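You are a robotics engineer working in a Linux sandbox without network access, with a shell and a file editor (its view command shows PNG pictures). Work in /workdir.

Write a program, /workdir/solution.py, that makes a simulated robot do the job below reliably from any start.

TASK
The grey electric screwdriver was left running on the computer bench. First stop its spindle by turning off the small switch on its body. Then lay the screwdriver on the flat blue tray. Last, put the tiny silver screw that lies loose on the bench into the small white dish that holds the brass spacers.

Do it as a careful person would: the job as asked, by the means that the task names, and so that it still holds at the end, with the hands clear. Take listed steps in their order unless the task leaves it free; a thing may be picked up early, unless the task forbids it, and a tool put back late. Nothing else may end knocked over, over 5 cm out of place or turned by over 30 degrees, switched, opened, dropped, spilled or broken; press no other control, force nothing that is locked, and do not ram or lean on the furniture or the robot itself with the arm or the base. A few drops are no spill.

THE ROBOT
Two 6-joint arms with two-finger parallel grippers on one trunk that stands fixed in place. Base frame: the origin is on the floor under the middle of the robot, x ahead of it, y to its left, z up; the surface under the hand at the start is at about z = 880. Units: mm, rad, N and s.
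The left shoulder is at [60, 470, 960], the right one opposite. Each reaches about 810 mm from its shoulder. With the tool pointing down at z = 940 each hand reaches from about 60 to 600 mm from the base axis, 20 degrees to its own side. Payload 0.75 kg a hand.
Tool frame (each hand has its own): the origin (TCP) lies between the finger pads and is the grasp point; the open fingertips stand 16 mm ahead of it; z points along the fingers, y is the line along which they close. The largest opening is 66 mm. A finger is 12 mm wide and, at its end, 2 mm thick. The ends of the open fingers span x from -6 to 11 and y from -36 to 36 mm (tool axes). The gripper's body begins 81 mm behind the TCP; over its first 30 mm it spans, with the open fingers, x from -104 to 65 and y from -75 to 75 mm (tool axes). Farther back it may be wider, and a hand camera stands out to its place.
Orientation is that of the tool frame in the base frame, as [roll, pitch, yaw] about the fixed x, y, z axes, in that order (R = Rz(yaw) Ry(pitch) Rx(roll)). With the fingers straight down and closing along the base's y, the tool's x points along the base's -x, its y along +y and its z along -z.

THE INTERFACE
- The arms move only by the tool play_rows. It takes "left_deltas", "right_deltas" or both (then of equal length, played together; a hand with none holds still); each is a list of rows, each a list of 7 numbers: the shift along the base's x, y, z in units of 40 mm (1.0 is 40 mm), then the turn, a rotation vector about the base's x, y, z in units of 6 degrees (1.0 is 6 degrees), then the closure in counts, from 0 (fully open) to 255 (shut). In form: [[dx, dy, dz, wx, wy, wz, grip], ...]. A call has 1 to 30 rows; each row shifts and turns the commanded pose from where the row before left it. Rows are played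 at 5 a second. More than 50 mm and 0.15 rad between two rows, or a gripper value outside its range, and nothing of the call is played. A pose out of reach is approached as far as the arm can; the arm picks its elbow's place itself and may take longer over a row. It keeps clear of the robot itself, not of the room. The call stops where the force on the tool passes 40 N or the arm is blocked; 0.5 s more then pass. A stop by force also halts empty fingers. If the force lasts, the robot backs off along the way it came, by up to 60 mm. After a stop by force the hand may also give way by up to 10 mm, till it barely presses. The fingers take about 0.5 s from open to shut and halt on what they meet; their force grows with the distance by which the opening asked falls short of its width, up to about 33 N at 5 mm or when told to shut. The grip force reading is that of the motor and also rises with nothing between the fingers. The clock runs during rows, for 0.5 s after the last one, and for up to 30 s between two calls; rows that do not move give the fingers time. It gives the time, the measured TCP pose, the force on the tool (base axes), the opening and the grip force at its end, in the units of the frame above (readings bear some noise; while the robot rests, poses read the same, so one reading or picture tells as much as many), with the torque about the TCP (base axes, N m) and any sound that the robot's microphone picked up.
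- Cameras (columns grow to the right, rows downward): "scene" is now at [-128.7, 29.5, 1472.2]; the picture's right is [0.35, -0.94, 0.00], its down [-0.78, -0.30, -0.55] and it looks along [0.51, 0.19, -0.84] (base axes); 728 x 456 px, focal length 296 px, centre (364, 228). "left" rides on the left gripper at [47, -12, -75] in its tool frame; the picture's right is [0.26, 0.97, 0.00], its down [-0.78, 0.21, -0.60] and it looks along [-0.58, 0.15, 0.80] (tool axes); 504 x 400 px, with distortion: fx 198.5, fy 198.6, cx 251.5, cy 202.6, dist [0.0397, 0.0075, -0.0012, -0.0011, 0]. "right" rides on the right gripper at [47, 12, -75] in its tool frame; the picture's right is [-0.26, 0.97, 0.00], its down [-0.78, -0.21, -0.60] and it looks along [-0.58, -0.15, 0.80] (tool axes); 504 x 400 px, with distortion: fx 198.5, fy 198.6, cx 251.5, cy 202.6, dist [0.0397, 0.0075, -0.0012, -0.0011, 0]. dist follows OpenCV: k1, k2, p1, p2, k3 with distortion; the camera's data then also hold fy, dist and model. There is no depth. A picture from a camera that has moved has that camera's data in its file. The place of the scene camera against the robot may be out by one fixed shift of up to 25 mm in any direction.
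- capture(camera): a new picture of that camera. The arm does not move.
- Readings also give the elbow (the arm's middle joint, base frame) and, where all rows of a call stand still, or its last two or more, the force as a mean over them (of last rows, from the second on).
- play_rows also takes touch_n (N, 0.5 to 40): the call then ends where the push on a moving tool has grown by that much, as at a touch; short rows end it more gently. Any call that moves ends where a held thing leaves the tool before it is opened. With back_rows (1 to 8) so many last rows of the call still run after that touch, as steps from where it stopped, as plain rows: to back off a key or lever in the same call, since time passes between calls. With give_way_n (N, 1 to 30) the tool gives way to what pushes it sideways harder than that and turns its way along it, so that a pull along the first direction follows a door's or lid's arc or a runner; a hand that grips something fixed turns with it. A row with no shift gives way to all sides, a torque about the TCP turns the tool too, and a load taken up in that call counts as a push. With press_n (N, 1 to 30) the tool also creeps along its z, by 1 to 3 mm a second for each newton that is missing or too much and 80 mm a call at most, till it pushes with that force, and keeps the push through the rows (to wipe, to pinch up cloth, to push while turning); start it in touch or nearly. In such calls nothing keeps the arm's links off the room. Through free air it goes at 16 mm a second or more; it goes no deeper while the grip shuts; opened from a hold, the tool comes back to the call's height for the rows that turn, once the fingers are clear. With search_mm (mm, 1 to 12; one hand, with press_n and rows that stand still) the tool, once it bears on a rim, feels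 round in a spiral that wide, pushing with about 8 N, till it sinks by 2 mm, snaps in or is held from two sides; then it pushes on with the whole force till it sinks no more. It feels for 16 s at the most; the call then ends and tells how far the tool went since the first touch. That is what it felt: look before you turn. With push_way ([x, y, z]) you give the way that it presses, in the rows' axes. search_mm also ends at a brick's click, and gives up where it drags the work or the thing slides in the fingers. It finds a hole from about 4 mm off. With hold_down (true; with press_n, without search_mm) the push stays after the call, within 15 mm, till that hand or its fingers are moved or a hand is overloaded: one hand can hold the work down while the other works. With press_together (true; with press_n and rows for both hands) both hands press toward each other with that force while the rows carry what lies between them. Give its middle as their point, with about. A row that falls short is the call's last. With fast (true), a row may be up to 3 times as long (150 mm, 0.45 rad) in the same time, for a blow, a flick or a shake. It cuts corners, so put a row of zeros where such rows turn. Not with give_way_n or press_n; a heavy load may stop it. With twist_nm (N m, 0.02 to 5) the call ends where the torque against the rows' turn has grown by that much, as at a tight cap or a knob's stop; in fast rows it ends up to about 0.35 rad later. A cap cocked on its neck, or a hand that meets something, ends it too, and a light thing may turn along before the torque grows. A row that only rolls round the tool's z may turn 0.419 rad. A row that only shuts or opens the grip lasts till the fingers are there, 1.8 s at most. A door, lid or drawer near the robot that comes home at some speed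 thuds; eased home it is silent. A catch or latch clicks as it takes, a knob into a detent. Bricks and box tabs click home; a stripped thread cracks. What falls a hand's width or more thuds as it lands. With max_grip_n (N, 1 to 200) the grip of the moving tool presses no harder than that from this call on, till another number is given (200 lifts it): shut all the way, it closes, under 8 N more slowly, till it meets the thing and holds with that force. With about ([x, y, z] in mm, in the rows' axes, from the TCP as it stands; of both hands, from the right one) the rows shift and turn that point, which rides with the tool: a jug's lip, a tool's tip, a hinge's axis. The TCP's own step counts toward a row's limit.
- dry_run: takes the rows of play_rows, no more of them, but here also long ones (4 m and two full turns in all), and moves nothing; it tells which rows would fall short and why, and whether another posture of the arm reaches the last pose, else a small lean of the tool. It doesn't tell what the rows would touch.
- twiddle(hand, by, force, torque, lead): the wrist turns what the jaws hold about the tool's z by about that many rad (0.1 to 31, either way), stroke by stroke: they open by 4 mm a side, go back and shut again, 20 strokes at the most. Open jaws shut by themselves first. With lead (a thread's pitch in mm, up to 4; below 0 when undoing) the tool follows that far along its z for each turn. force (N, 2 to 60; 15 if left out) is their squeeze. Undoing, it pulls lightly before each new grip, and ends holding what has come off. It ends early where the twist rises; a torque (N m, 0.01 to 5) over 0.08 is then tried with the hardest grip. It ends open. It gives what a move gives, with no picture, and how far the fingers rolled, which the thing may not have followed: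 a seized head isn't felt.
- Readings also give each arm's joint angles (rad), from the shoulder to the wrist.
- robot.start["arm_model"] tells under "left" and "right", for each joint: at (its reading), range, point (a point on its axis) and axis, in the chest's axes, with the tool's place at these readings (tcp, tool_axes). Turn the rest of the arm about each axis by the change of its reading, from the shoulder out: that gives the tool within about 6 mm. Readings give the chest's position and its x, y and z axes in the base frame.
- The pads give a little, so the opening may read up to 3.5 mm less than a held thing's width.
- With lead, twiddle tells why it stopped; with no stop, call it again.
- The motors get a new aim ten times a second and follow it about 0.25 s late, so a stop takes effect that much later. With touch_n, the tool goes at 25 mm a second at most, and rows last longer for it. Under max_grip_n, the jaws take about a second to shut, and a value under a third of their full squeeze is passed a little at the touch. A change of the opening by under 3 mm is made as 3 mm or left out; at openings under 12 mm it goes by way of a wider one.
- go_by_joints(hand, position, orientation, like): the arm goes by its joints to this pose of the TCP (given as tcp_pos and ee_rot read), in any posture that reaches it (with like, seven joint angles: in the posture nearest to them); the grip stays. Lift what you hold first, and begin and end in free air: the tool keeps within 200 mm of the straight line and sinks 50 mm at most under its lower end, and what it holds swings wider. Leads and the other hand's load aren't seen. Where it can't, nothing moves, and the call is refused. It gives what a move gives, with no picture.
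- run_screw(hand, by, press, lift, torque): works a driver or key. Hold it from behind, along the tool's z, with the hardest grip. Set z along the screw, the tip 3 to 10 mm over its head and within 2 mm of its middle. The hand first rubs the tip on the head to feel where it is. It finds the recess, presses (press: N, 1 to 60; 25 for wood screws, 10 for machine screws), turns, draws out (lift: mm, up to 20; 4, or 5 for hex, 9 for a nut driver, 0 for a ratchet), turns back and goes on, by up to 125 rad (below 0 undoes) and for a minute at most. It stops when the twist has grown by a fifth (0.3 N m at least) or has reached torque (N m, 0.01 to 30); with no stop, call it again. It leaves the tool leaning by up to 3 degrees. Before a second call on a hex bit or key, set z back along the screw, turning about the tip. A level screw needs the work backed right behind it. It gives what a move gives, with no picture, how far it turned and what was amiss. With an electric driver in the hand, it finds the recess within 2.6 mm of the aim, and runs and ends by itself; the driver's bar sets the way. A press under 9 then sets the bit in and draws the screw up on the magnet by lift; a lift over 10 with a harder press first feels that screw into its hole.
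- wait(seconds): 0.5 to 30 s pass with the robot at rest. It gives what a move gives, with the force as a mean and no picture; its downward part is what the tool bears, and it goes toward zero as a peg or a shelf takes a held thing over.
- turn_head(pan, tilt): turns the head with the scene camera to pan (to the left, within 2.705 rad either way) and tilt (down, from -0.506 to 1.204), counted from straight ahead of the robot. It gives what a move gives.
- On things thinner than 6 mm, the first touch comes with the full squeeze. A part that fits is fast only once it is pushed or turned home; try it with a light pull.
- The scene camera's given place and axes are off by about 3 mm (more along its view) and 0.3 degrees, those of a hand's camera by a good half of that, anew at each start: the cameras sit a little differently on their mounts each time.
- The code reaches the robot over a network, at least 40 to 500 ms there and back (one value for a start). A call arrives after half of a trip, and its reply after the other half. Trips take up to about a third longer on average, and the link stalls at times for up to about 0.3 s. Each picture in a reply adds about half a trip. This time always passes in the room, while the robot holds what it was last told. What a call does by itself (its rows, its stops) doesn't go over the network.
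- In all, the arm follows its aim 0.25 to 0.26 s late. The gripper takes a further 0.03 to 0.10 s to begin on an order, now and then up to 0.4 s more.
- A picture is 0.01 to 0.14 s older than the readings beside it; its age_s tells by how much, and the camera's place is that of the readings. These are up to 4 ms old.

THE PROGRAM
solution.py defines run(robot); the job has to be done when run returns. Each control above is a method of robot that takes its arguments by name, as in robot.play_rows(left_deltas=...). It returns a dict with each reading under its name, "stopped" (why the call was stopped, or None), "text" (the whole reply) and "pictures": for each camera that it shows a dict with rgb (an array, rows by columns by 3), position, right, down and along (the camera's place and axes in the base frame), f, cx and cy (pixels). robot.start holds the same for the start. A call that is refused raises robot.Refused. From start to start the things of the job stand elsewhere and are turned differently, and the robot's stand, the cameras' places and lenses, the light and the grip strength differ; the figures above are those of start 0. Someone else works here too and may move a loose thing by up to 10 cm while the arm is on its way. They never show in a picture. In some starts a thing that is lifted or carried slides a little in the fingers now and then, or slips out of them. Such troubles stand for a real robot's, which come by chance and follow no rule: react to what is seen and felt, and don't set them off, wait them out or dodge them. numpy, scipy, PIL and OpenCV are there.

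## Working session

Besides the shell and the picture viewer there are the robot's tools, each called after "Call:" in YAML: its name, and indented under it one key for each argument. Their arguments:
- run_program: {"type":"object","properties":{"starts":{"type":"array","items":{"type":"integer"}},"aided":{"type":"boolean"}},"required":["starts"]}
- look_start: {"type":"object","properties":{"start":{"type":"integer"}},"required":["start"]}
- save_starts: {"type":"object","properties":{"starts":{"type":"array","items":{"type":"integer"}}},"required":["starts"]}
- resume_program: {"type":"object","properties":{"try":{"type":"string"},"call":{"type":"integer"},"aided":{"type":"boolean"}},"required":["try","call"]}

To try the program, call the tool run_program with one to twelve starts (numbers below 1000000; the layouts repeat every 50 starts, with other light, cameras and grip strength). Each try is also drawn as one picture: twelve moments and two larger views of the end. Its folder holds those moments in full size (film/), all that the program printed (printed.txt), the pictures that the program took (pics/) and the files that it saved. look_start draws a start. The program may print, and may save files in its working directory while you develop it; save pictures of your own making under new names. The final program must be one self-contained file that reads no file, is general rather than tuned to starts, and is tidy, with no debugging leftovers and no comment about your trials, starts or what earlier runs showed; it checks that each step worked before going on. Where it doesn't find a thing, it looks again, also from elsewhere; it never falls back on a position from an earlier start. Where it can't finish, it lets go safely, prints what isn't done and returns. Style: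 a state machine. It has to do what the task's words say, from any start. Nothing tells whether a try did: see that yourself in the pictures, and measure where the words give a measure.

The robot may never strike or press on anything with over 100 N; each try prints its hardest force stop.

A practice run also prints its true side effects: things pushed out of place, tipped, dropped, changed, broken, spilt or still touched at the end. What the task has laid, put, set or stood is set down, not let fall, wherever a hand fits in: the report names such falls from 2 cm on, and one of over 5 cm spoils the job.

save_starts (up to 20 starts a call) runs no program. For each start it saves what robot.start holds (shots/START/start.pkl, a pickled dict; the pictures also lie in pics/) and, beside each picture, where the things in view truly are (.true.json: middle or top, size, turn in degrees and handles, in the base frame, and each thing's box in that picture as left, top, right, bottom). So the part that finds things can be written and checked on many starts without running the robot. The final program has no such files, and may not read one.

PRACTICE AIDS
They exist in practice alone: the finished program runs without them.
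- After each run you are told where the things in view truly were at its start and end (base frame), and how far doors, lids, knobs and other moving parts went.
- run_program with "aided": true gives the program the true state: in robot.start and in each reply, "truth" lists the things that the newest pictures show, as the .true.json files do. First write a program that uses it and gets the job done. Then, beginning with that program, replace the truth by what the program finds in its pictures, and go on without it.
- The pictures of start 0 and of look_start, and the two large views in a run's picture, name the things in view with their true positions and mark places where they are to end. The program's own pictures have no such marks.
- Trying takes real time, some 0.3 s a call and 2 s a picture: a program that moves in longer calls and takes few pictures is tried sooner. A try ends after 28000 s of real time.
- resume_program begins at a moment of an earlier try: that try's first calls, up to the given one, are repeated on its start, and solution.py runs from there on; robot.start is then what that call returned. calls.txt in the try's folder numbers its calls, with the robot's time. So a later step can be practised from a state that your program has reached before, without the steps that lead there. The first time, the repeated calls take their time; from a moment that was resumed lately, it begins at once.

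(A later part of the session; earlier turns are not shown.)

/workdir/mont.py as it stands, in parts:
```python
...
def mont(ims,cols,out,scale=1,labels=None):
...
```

Call:
run_program:
  starts: [1]
  aided: true

```text
start 1: the program ran to its end; ended at 65 s after 72 calls; force stops 0; side effects: screwdriver is still touched; picture: runs/008_start1/film.png
truly, at the start (base frame, mm): electric screwdriver switch middle [359.0, 51.0, 912.0], turned to 28.0 degrees (shut -28.0, open 28.0); electric screwdriver middle [376.0, 111.0, 893.0], turned 77.0 degrees; repair tray middle [282.0, -156.0, 887.0], turned 84.0 degrees; hex screw middle [309.0, 273.0, 884.0], turned -61.0 degrees; parts dish middle [244.0, 152.0, 887.0], turned 143.0 degrees; laptop service hatch middle [390.0, -442.0, 912.0], turned to -0.0 degrees (shut 0.0, open 110.0); patch cable middle [330.0, 380.0, 883.0]; network plug middle [477.0, 320.0, 886.0], turned -90.0 degrees; laptop base middle [398.0, -480.0, 895.0], turned -90.0 degrees; network plug middle [477.0, 440.0, 886.0], turned -90.0 degrees; cable lug middle [550.0, 270.0, 887.0], turned 90.0 degrees; crimping press lever middle [621.0, 130.0, 1087.0], turned to -0.0 degrees (shut 0.0, open 50.0); cable tester power switch middle [634.0, 337.0, 923.0], turned to -28.0 degrees (shut -28.0, open 28.0); crimping press middle [618.0, 130.0, 945.0], turned -90.0 degrees; cable tester middle [668.0, 380.0, 904.0], turned -90.0 degrees; hard disk middle [375.0, 680.0, 965.0], turned -90.0 degrees
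truly, at the end (base frame, mm): electric screwdriver switch middle [318.0, 52.0, 953.0], turned to -27.9 degrees (shut -28.0, open 28.0); electric screwdriver middle [339.0, 111.0, 935.0], turned 67.0 degrees; repair tray middle [282.0, -156.0, 887.0], turned 84.0 degrees; hex screw middle [309.0, 273.0, 884.0], turned -61.0 degrees; parts dish middle [244.0, 152.0, 887.0], turned 143.0 degrees; brass board spacer middle [263.0, 129.0, 887.0], turned 150.0 degrees; brass board spacer middle [257.0, 158.0, 887.0], turned 173.0 degrees; brass board spacer middle [227.0, 146.0, 887.0], turned -164.0 degrees; brass board spacer middle [223.0, 176.0, 887.0], turned -141.0 degrees; network plug middle [477.0, 320.0, 886.0], turned -90.0 degrees; cable lug middle [550.0, 270.0, 887.0], turned 90.0 degrees; patch cable middle [330.0, 380.0, 883.0]; crimping press middle [618.0, 130.0, 945.0], turned -90.0 degrees; crimping press lever middle [621.0, 130.0, 1087.0], turned to -0.0 degrees (shut 0.0, open 50.0); network plug middle [477.0, 440.0, 886.0], turned -90.0 degrees; air duster middle [668.0, -205.0, 964.0], turned -90.0 degrees
truly, parts that move: electric screwdriver switch turns from -28 (shut) to 28 (open) degrees: 28 at the start, -27.9 to 28 on the way, -27.9 at the end; laptop service hatch turns from 0 (shut) to 110 (open) degrees: -0 at the start, -0 to -0 on the way, -0 at the end; crimping press lever turns from 0 (shut) to 50 (open) degrees: -0 at the start, -0 to -0 on the way, -0 at the end; cable tester power switch turns from -28 (shut) to 28 (open) degrees: -28 at the start, -28 to -28 on the way, -28 at the end
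  1.5] [ 2.1 -0.9  0.7] in 85 141 sd [0.4 0.5 0.3 1.1 0.9 0.5]
settle 4 [-0.1 -0.   0. ]
[-68.2   3.6  30.7] [ 1.9 -0.5 -8.6] [-3.  -6.6 -3.4] 25.6 [('switch', 28.0, [310.0, 55.0, 950.0], None, None), ('driver', None, [338.0, 112.0, 932.0], 66.0, 2)] []
[-68.3   2.3  31.9] [ 6.6  0.7 -7.1] [-2.6 -7.  -4. ] 25.6 [('switch', 28.0, [310.0, 55.0, 950.0], None, None), ('driver', None, [338.0, 112.0, 932.0], 66.0, 2)] []
[-68.3   0.1  32.5] [ 5.9  1.3 -6.6] [-2.1 -6.3 -4. ] 25.6 [('switch', 28.0, [310.0, 55.0, 950.0], None, None), ('driver', None, [338.0, 112.0, 932.0], 66.0, 2)] []
[-68.1  -1.8  33.2] [ 3.6  1.  -6.7] [-2. -6. -3.] 25.6 [('switch', 28.0, [310.0, 55.0, 950.0], None, None), ('driver', None, [338.0, 112.0, 932.0], 66.0, 2)] []
[-68.   -3.5  33.7] [ 3.6  1.3 -5.9] [-2.5 -5.1 -3.2] 25.6 [('switch', 28.0, [310.0, 55.0, 950.0], None, None), ('driver', None, [338.0, 112.0, 933.0], 66.0, 2)] []
[-68.1  -4.6  34.1] [ 1.8  2.2 -7.1] [-3.6 -5.  -3.6] 25.6 [('switch', 27.8, [311.0, 55.0, 951.0], None, None), ('driver', None, [338.0, 112.0, 933.0], 66.0, 2)] []
[-68.   -5.   34.8] [ 3.1  2.5 -5.4] [-2.8 -6.4 -2.6] 25.6 [('switch', 27.0, [311.0, 55.0, 951.0], None, None), ('driver', None, [338.0, 112.0, 933.0], 67.0, 2)] []
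[-68.   -5.4  35.1] [-1.3  3.8 -7.1] [-2.8 -6.5 -2.7] 25.6 [('switch', 26.9, [311.0, 55.0, 951.0], None, None), ('driver', None, [339.0, 112.0, 933.0], 67.0, 2)] []
[-67.8  -5.7  35.6] [ 2.6  4.2 -6.5] [-2.9 -5.7 -3. ] 25.6 [('switch', 26.1, [312.0, 55.0, 952.0], None, None), ('driver', None, [339.0, 112.0, 933.0], 67.0, 2)] []
[-67.8  -6.3  36. ] [ 3.5  3.7 -6.7] [-3.1 -6.8 -1.8] 25.6 [('switch', 25.8, [312.0, 55.0, 952.0], None, None), ('driver', None, [339.0, 112.0, 934.0], 67.0, 1)] []
[-67.7  -7.1  36.2] [ 0.2  5.1 -6.9] [-2.3 -6.4 -3.1] 25.6 [('switch', 25.3, [312.0, 55.0, 952.0], None, None), ('driver', None, [339.0, 112.0, 934.0], 67.0, 1)] []
[-67.7  -7.5  36.6] [-1.5  5.6 -6.4] [-3.5 -7.8 -2.1] 25.6 [('switch', 25.1, [313.0, 55.0, 952.0], None, None), ('driver', None, [339.0, 112.0, 934.0], 67.0, 1)] []
[-67.6  -8.1  37. ] [ 0.8  4.5 -5.4] [-3.3 -7.1 -2.5] 25.6 [('switch', 24.6, [313.0, 54.0, 953.0], None, None), ('driver', None, [340.0, 112.0, 935.0], 67.0, 1)] []
[-67.4  -9.2  37.5] [-1.8  7.1 -6.1] [-3.2 -9.  -1.3] 25.6 [('switch', 22.8, [314.0, 54.0, 953.0], None, None), ('driver', None, [340.0, 112.0, 935.0], 68.0, 1)] []
[('switch', -27.9, [318.0, 52.0, 953.0], None, None), ('driver', None, [340.0, 111.0, 935.0], 67.0, 1)]
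```

```bash
cd /workdir; ls; ls dev runs; cat dev/lib0.py; cat dev/vis0.py
```

```text
calib.py
dev
kin.py
mont.py
pics
reach.py
runs
shots
showlog.py
solution.py
start0
tab.py
tab2.py
truecam.py
v
dev:
collect.py
exp.py
fit0.py
lib0.py
vis0.py

runs:
003_start5
004_start0
005_start1
005_start12
005_start3
005_start4
006_start25
007_start1
008_start1
import numpy as np, pickle, cv2
from scipy.spatial.transform import Rotation as Rot
np.set_printoptions(precision=1,suppress=True,linewidth=200)
def Rof(e): return Rot.from_euler('xyz',e).as_matrix()
def rv(v): return Rot.from_rotvec(v).as_matrix()
def tov(R): return Rot.from_matrix(R).as_rotvec()
def ori(yaw,lean=(0,0)):
    "lean: horizontal vector, the way the hand's body leans, length = angle"
    return rv([-lean[1],lean[0],0])@rv([0,0,yaw])@np.diag([-1.,1,-1])
def wrap(a): return (a+np.pi)%(2*np.pi)-np.pi
LOG=[]
class Arm:
    def __init__(s,robot,side):
        s.robot,s.side=robot,side; s.read(robot.start)
        s.p=s.pos.copy(); s.R=s.rot.copy(); s.yaw=0.; s.lean=np.zeros(2); s.g=0
        s.S=np.array([60,470 if side=='left' else -470,960.])
    def read(s,r):
        s.last=r; s.pos=np.array(r[s.side+'_tcp_pos']); s.rot=Rof(r[s.side+'_ee_rot']); s.force=np.array(r[s.side+'_force']); s.opening=r[s.side+'_opening']
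    def play(s,poses,**k):
        rows=[]
        for p,R in poses:
            rows.append(list((p-s.p)/40)+list(tov(R@s.R.T)/np.radians(6))+[s.g]); s.p,s.R=np.array(p,float),R
        for i in range(0,len(rows),30):
            r=s.robot.play_rows(**{s.side+'_deltas':rows[i:i+30]},**k); s.read(r)
            if r['stopped']:
                print('STOP',r['stopped']); s.p,s.R=s.pos.copy(),s.rot.copy(); break
        return r
    def fit_yaw(s,yaw,p):
        psi=np.arctan2(p[1]-s.S[1],p[0]-s.S[0]); return psi+np.clip(wrap(yaw-psi),-3.0,3.0)
    def go(s,p,yaw=None,lean=None,step=25,**k):
        p=np.array(p,float); yaw=s.yaw if yaw is None else yaw; lean=s.lean if lean is None else np.array(lean,float)
        n=int(max(1,np.ceil(np.linalg.norm(p-s.p)/step),np.ceil((abs(yaw-s.yaw)+np.linalg.norm(lean-s.lean))/0.13)))
        ts=np.arange(1,n+1)/n
        poses=[(s.p+(p-s.p)*t,ori(s.yaw+(yaw-s.yaw)*t,s.lean+(lean-s.lean)*t)) for t in ts]
        s.yaw,s.lean=yaw,lean
        return s.play(poses,**k)
    def settle(s,p,tol=1.0,n=8):
        for i in range(n):
            e=np.array(p)-s.pos
            if np.linalg.norm(e)<tol: break
            s.play([(s.p+e,s.R)])
        print('settle',i,np.array(p)-s.pos)
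    def grip(s,mm,**k):
        s.g=float(np.clip(255*(1-mm/66),0,255)); return s.play([(s.p,s.R)],**k)
    def look(s,tag=''):
        r=s.robot.capture(camera=s.side)
        LOG.append(dict(tag=tag,side=s.side,pic=r['pictures'][s.side],truth=r.get('truth'),read={k:v for k,v in s.last.items() if k not in('truth','pictures')}))
        return r
def scene(robot,tag='scene'):
    r=robot.capture(camera='scene'); LOG.append(dict(tag=tag,side='scene',pic=r['pictures']['scene'],truth=r.get('truth'))); return r
def upd(T,r):
    for t in r['truth']: T[t['name']]=t
def save(): pickle.dump(LOG,open('log.pkl','wb'))
import numpy as np, cv2
from scipy.spatial.transform import Rotation as Rot
from scipy.optimize import least_squares
def rv(v): return Rot.from_rotvec(v).as_matrix()
def ramp(x,a,b): return np.clip((x-a)/(b-a),0,1)
class View:
    def __init__(s,pic):
        s.rgb=np.asarray(pic['rgb']).astype(np.float32); s.h,s.w=s.rgb.shape[:2]
        s.pos=np.array(pic['position'],float)
        s.rot=Rot.from_matrix(np.array([pic['right'],pic['down'],pic['along']],float).T).as_matrix()
        s.K=np.array([[pic['f'],0,pic['cx']],[0,pic.get('fy',pic['f']),pic['cy']],[0,0,1.]]); s.dist=np.array(pic.get('dist',[0]*5),float)
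        g=np.log(cv2.GaussianBlur(s.rgb,(0,0),0.7)+6)
        L=g.mean(2);U=g[...,2]-g[...,0];V=g[...,1]-(g[...,0]+g[...,2])/2
        m=(L>np.percentile(L,90)-0.6)&(U<-0.04)&(U>-0.6)&(abs(V-0.04)<0.08)
        if m.sum()<500: m=L>np.percentile(L,80)
        s.L,s.U,s.V=L-np.median(L[m]),U-np.median(U[m]),V-np.median(V[m])
        s.grey=(ramp(s.U,0.0,0.24)*ramp(s.U,0.8,0.55)*ramp(s.V,0.12,0.04)*ramp(s.L,-1.5,-1.1)).astype(np.float32)
        s.dark=(ramp(s.L,-0.2,-1.4)).astype(np.float32)
    def project(s,X):
        Y=(np.asarray(X,float)-s.pos)@s.rot; z=np.maximum(Y[...,2],1e-3)
        x=np.clip(Y[...,0]/z,-3,3);y=np.clip(Y[...,1]/z,-3,3)
        k1,k2,p1,p2,_=s.dist;r2=x*x+y*y;g=1+k1*r2+k2*r2*r2
        u=x*g+2*p1*x*y+p2*(r2+2*x*x);v=y*g+p1*(r2+2*y*y)+2*p2*x*y
        return np.stack([s.K[0,0]*u+s.K[0,2],s.K[1,1]*v+s.K[1,2]],-1)
    def sample(s,img,uv,border=np.nan):
        uv=np.asarray(uv,np.float32); sh=uv.shape[:-1]; uv=uv.reshape(-1,sh[-1],2)
        return cv2.remap(img,uv[...,0],uv[...,1],cv2.INTER_LINEAR,borderMode=cv2.BORDER_CONSTANT,borderValue=border).reshape(sh+img.shape[2:])
    def ortho(s,img,x0,x1,y0,y1,z,res):
        X,Y=np.meshgrid(np.arange(x1,x0,-res),np.arange(y1,y0,-res),indexing='ij')
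        return s.sample(img,s.project(np.stack([X,Y,np.full_like(X,z)],-1)),0)
OCT=np.array([[np.cos(a)*np.cos(b),np.sin(a)*np.cos(b),np.sin(b)] for b in np.radians([0,22,45,67]) for a in np.radians([0,22,45,67,90])]+[[0,0,1]])
def rbox(lo,hi,r):
    c=(np.array(lo)+hi)/2;h=(np.array(hi)-lo)/2-r
    return np.vstack([c+np.array([i,j,k])*(h+r*(OCT if r else OCT[:1])) for i in(-1,1) for j in(-1,1) for k in(-1,1)])
def outline(view,P,R,t,spacing=3.):
    "points (object frame) on the silhouette of the convex solid P, with outward picture normals"
    Y=(P@R.T+t-view.pos)@view.rot; z=np.maximum(Y[:,2],5); q=Y[:,:2]/z[:,None]*view.K[0,0]
    idx=cv2.convexHull(q.astype(np.float32),returnPoints=False,clockwise=False)[:,0]
    idx=np.r_[idx,idx[0]]; cum=np.r_[0,np.cumsum(np.linalg.norm(np.diff(q[idx],axis=0),axis=1))]
    at=np.linspace(0,cum[-1],int(np.clip(cum[-1]/spacing,16,400)),endpoint=False)
    w=np.interp(at,cum,1/z[idx])
    X=np.stack([np.interp(at,cum,P[idx,k]/z[idx]) for k in range(3)],1)/w[:,None]
    uv=view.project(X@R.T+t); d=np.roll(uv,-1,0)-np.roll(uv,1,0)
    n=np.c_[d[:,1],-d[:,0]]/(np.linalg.norm(d,axis=1)[:,None]+1e-9)
    return X,uv,n
def inside(poly,uv,margin=0.):
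    poly=poly.astype(np.float32)
    return np.array([cv2.pointPolygonTest(poly,(float(a),float(b)),True)>-margin for a,b in uv])
def edges(view,img,uv,n,reach):
    "offset along each normal of the best fall of img, and how clear it is"
    o=np.arange(-reach-2,reach+2.01,0.5)
    prof=view.sample(img,uv[:,None]+o[None,:,None]*n[:,None])
    k=np.array([1,1,1,1,0,-1,-1,-1,-1])/4
    st=np.nan_to_num(sum(k[i]*prof[:,i:len(o)-8+i] for i in range(9)),nan=0); o=o[4:-4]
    j=np.clip(np.argmax(st*(1-0.35*(o/reach)**2),1),1,len(o)-2); i=np.arange(len(j))
    a,b,c=st[i,j-1],st[i,j],st[i,j+1]
    return o[j]+0.25*np.clip((a-c)/np.minimum(a-2*b+c,-1e-6),-2,2),b
```

```bash
cd /workdir; cat dev/fit0.py; cat dev/exp.py; cat showlog.py reach.py mont.py kin.py
```

```text
BODY=rbox([-92.5,-12.8,-12.8],[50,12.8,12.8],6.3)
PLATE=rbox([-69,-11,12.5],[-55,11,14],0)
def lever(deg): return rbox([-4.3,-3.5,0],[4.3,3.5,16],1.7)@rv([-np.radians(deg),0,0]).T+[-62,0,12.7]
def driver_points(v,R,t,deg):
    O=[outline(v,p,R,t,s) for p,s in((BODY,4),(PLATE,2),(lever(deg),2))]
    out=[]
    for i,(X,uv,n) in enumerate(O):
        ok=np.ones(len(X),bool)
        for j in (1,2):
            if j!=i: ok&=~inside(O[j][1],uv,1.5)
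        out.append((X[ok],uv[ok],n[ok],v.grey if i==0 else v.dark))
    return out
def fit_driver(v,R0,t0,at=(-62,0,13),deg=28,sig=(10,0.05),search=36):
    at=np.array(at,float);c0=t0+R0@at
    pose=lambda x:(rv(x[3:])@R0,c0+x[:3]-rv(x[3:])@R0@at)
    x=np.zeros(6)
    if search:
        g=np.arange(-search,search+1,2.);S=np.stack(np.meshgrid(g,g),-1).reshape(-1,2);sc=0
        for X,uv,n,img in driver_points(v,R0,t0,deg):
            im=cv2.GaussianBlur(img,(0,0),2)
            if len(X): sc=sc+np.nan_to_num(v.sample(im,uv-3*n+S[:,None])-v.sample(im,uv+3*n+S[:,None])).sum(1)
        sh=S[np.argmax(sc)]
        J=np.stack([v.project(c0+e)-v.project(c0) for e in np.eye(3)],1); x[:3]=np.linalg.pinv(J)@sh
    W=1/np.r_[[sig[0]]*3,[sig[1]]*3]
    for reach in (8,6,4,3,3):
        X=[];N=[];Q=[];tot=0
        for Xi,uv,n,img in driver_points(v,*pose(x),deg):
            if not len(Xi): continue
            off,st=edges(v,img,uv,n,reach);ok=st>0.15;tot+=len(ok)
            X.append(Xi[ok]);N.append(n[ok]);Q.append((uv+n*off[:,None])[ok])
        X,N,Q=map(np.vstack,(X,N,Q))
        def res(x):
            R,t=pose(x);return ((v.project(X@R.T+t)-Q)*N).sum(1)
        for _ in range(3):
            r=res(x);J=np.stack([(res(x+e)-r)/e.sum() for e in np.diag([.01]*3+[1e-4]*3)],1)
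            w=0.25/(1+(r/(reach/4))**2)
            H=J.T@(w[:,None]*J)+np.diag(W**2)
            x=x-np.linalg.solve(H,J.T@(w*r)+W**2*x)
    print('fit',x[:3],np.degrees(x[3:]),'in',(abs(res(x))<1).sum(),tot,'sd',np.sqrt(np.diag(np.linalg.inv(H)))*[1,1,1,57,57,57])
    return pose(x)
NP=[0]
def draw(v,R,t,deg=28):
    im=cv2.resize(v.rgb[...,::-1].astype(np.uint8),None,fx=2,fy=2,interpolation=cv2.INTER_CUBIC)
    for X,uv,n,img in driver_points(v,R,t,deg):
        for u in uv: cv2.circle(im,tuple((u*2+.5).round().astype(int)),1,(0,0,255),-1)
    NP[0]+=1;cv2.imwrite('fit%02d.png'%NP[0],im)
def tpose(T):
    d=T['electric screwdriver'];return rv([0,0,np.radians(d['yaw'])]),np.array(d['centre'],float)
def swstate(r): return [(t['name'][-6:],t.get('now'),t['centre'],t.get('yaw'),t.get('tilt')) for t in r['truth'] if 'screwdriver' in t['name']]
def run(robot):
    T={};upd(T,robot.start)
    L,R=Arm(robot,'left'),Arm(robot,'right')
    Rd,t=tpose(T);a=np.arctan2(Rd[1,0],Rd[0,0]);u=Rd[:,0]
    XH=0;AL=0.25;BE=np.radians(55)
    L.grip(44)
    p=t+Rd@[XH,0,110];L.go(p,L.fit_yaw(a,p),u[:2]*AL)
    for h in (70,55,45):
        p=t+Rd@[XH-20,0,h];L.go(p);L.play([(L.p,L.R)]*2);r=L.look();upd(T,r)
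        Rd,t=tpose(T)
    v=View(r['pictures']['left']);Rd,t=fit_driver(v,Rd,t,at=(0,0,0));draw(v,Rd,t)
    p=t+Rd@[XH,0,40];L.go(p);L.settle(p,2)
    p=t+Rd@[XH,0,7];L.go(p,step=10);L.settle(p,1.5)
    L.grip(0);print('grip',L.opening,L.last['left_gripper_force'])
    Rin=L.rot.T@Rd;tin=L.rot.T@(t-L.pos)
    L.go(L.p+[0,0,50],step=10);r=L.look('held');print(swstate(r),L.force)
    a=np.radians(65);u=np.array([np.cos(a),np.sin(a),0])
    L.go([340,110,950],a,u[:2]*AL);r=L.look('held');print(swstate(r),L.force)
    Rd=L.rot@Rin;t=L.pos+L.rot@tin
    R.grip(30)
    p=t+Rd@[-110,0,130];R.go(p,a,-u[:2]*BE)
    p=t+Rd@[-80,0,55];R.go(p);R.settle(p,2);print(R.last['text'])
    r=R.look('flip');v=View(r['pictures']['right']);Rd,t=fit_driver(v,Rd,t);draw(v,Rd,t)
    tip=lambda q:t+Rd@np.array(q,float)-16*R.rot[:,2]
    R.go(tip([-56,2,20]),step=10);R.settle(tip([-56,2,20]))
    r=R.look('flip');v=View(r['pictures']['right']);Rd,t=fit_driver(v,Rd,t);draw(v,Rd,t)
    R.settle(tip([-56,2,20]));scene(robot)
    for i in range(14):
        R.play([(R.p-Rd[:,1]*2,R.R)]);r=R.look('push');print(Rd.T@(R.pos-t),Rd.T@R.force,Rd.T@np.array(R.last['left_force']),R.last['left_opening'],swstate(r),[(k,R.last[k]) for k in R.last if k not in robot.start and 'allow' not in k])
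    R.go(R.p+Rd@[-20,0,50]);r=R.look('end');print(swstate(r));scene(robot)
    save()
import pickle,sys,cv2
from mont import mont
def load(d): return pickle.load(open(f'runs/{d}/log.pkl','rb'))
if __name__=='__main__':
    tags=sys.argv[1].split(',');cols=int(sys.argv[2]);sc=float(sys.argv[3])
    ims=[];lab=[]
    for d in sys.argv[4:]:
        for i,e in enumerate(load(d)):
            if 'pic' in e and (e['tag'] in tags or tags==['all']): ims.append(e['pic']['rgb'][:,:,::-1]);lab.append(f"{d} {i} {e['tag']}")
    mont(ims,cols,'v/a.png',sc,lab)
import json,numpy as np
def things(s):
    th={}
    for c in ('scene','left','right'):
        for t in json.load(open(f'shots/{s}/pics/000_{c}.true.json'))['things']: th.setdefault(t['name'],t)
    return th
SL=np.array([60,470]);SR=np.array([60,-470])
if __name__=='__main__':
  for s in range(40):
    th=things(s);d=th['electric screwdriver'];t=th['repair tray']
    a=np.radians(d['yaw']);g=np.array(d['centre'][:2])-20*np.array([np.cos(a),np.sin(a)])
    b=np.radians(t['yaw']);Rt=np.array([[np.cos(b),-np.sin(b)],[np.sin(b),np.cos(b)]])
    best=(1e9,)
    for r in np.radians(np.arange(0,360,5)):
        u=np.array([np.cos(r),np.sin(r)]);v=np.array([-u[1],u[0]])
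        P=np.array([-72*u+13*v,-72*u-13*v,112*u,68*u+13*v,68*u-13*v,22*v,-22*v])
        lo=-np.array([150,95])+20-P.min(0);hi=np.array([150,95])-20-P.max(0)
        if (lo>hi).any(): continue
        q=np.clip(Rt.T@(SL-t['centre'][:2]),lo,hi);w=Rt@q+t['centre'][:2]
        best=min(best,(round(np.linalg.norm(w-SL)),round(np.degrees(r+b)),w.round().tolist()))
    sc=th.get('hex screw');di=th['parts dish']
    print(s,'driver L %.0f R %.0f'%(np.linalg.norm(g-SL),np.linalg.norm(g-SR)),'tray L %.0f R %.0f'%(np.linalg.norm(t['centre'][:2]-SL),np.linalg.norm(t['centre'][:2]-SR)),'nearest L',best,'screw L %.0f dish L %.0f'%(np.linalg.norm(sc['centre'][:2]-SL) if sc else 0,np.linalg.norm(di['centre'][:2]-SL)))
import sys,cv2,numpy as np
def mont(ims,cols,out,scale=1,labels=None):
    h=max(i.shape[0] for i in ims);w=max(i.shape[1] for i in ims)
    rows=(len(ims)+cols-1)//cols
    M=np.zeros((rows*h,cols*w,3),np.uint8)
    for k,i in enumerate(ims):
        i=i.copy()
        if labels: cv2.putText(i,str(labels[k]),(3,14),cv2.FONT_HERSHEY_SIMPLEX,0.45,(0,0,255),1)
        M[k//cols*h:k//cols*h+i.shape[0],k%cols*w:k%cols*w+i.shape[1]]=i
    if scale!=1: M=cv2.resize(M,None,fx=scale,fy=scale,interpolation=cv2.INTER_CUBIC if scale>1 else cv2.INTER_AREA)
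    cv2.imwrite(out,M)
if __name__=='__main__':
    out,cols,scale=sys.argv[1],int(sys.argv[2]),float(sys.argv[3])
    mont([cv2.imread(f) for f in sys.argv[4:]],cols,out,scale,[f[-28:] for f in sys.argv[4:]])
import numpy as np
from scipy.spatial.transform import Rotation as Rot
J6=[0,1,3,4,5,6]
class Kin:
    def __init__(s,m,chest):
        s.at=np.array(m['at'])[J6];s.pt=np.array(m['point'])[J6]+chest;s.ax=np.array(m['axis'])[J6]
        s.ax/=np.linalg.norm(s.ax,axis=1)[:,None]
        s.tcp=np.array(m['tcp'])+chest;s.R0=Rot.from_matrix(np.array(m['tool_axes']).T).as_matrix();s.rng=np.array(m['range'])[J6]
    def fk(s,q):
        R=np.eye(3);t=np.zeros(3);P=[];A=[]
        for i in range(6):
            P.append(R@s.pt[i]+t);A.append(R@s.ax[i])
            Ri=Rot.from_rotvec(s.ax[i]*(q[i]-s.at[i])).as_matrix()
            t=t+R@(s.pt[i]-Ri@s.pt[i]);R=R@Ri
        p=R@s.tcp+t;P=np.array(P);A=np.array(A)
        return p,R@s.R0,np.vstack([np.cross(A,p-P).T,A.T])
    def ik(s,p,R,q):
        q=np.array(q,float)
        for _ in range(20):
            a,b,J=s.fk(q);e=np.r_[p-a,Rot.from_matrix(R@b.T).as_rotvec()]
            q+=np.linalg.solve(J,e)
            if abs(e).max()<1e-6:break
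        return q
```

```bash
cd /workdir; ls runs/008_start1; python3 mont.py v/a.png 2 0.75 runs/008_start1/fit0*.png; python3 -c "
import cv2,sys
from mont import mont
mont([cv2.imread(f'shots/{s}/pics/000_scene.png') for s in (0,2,6,12)],2,'v/b.png',1,[0,2,6,12])"
```

```text
calls.txt
film
film.png
fit01.png
fit02.png
fit03.png
log.pkl
pics
printed.txt
solution.py
```

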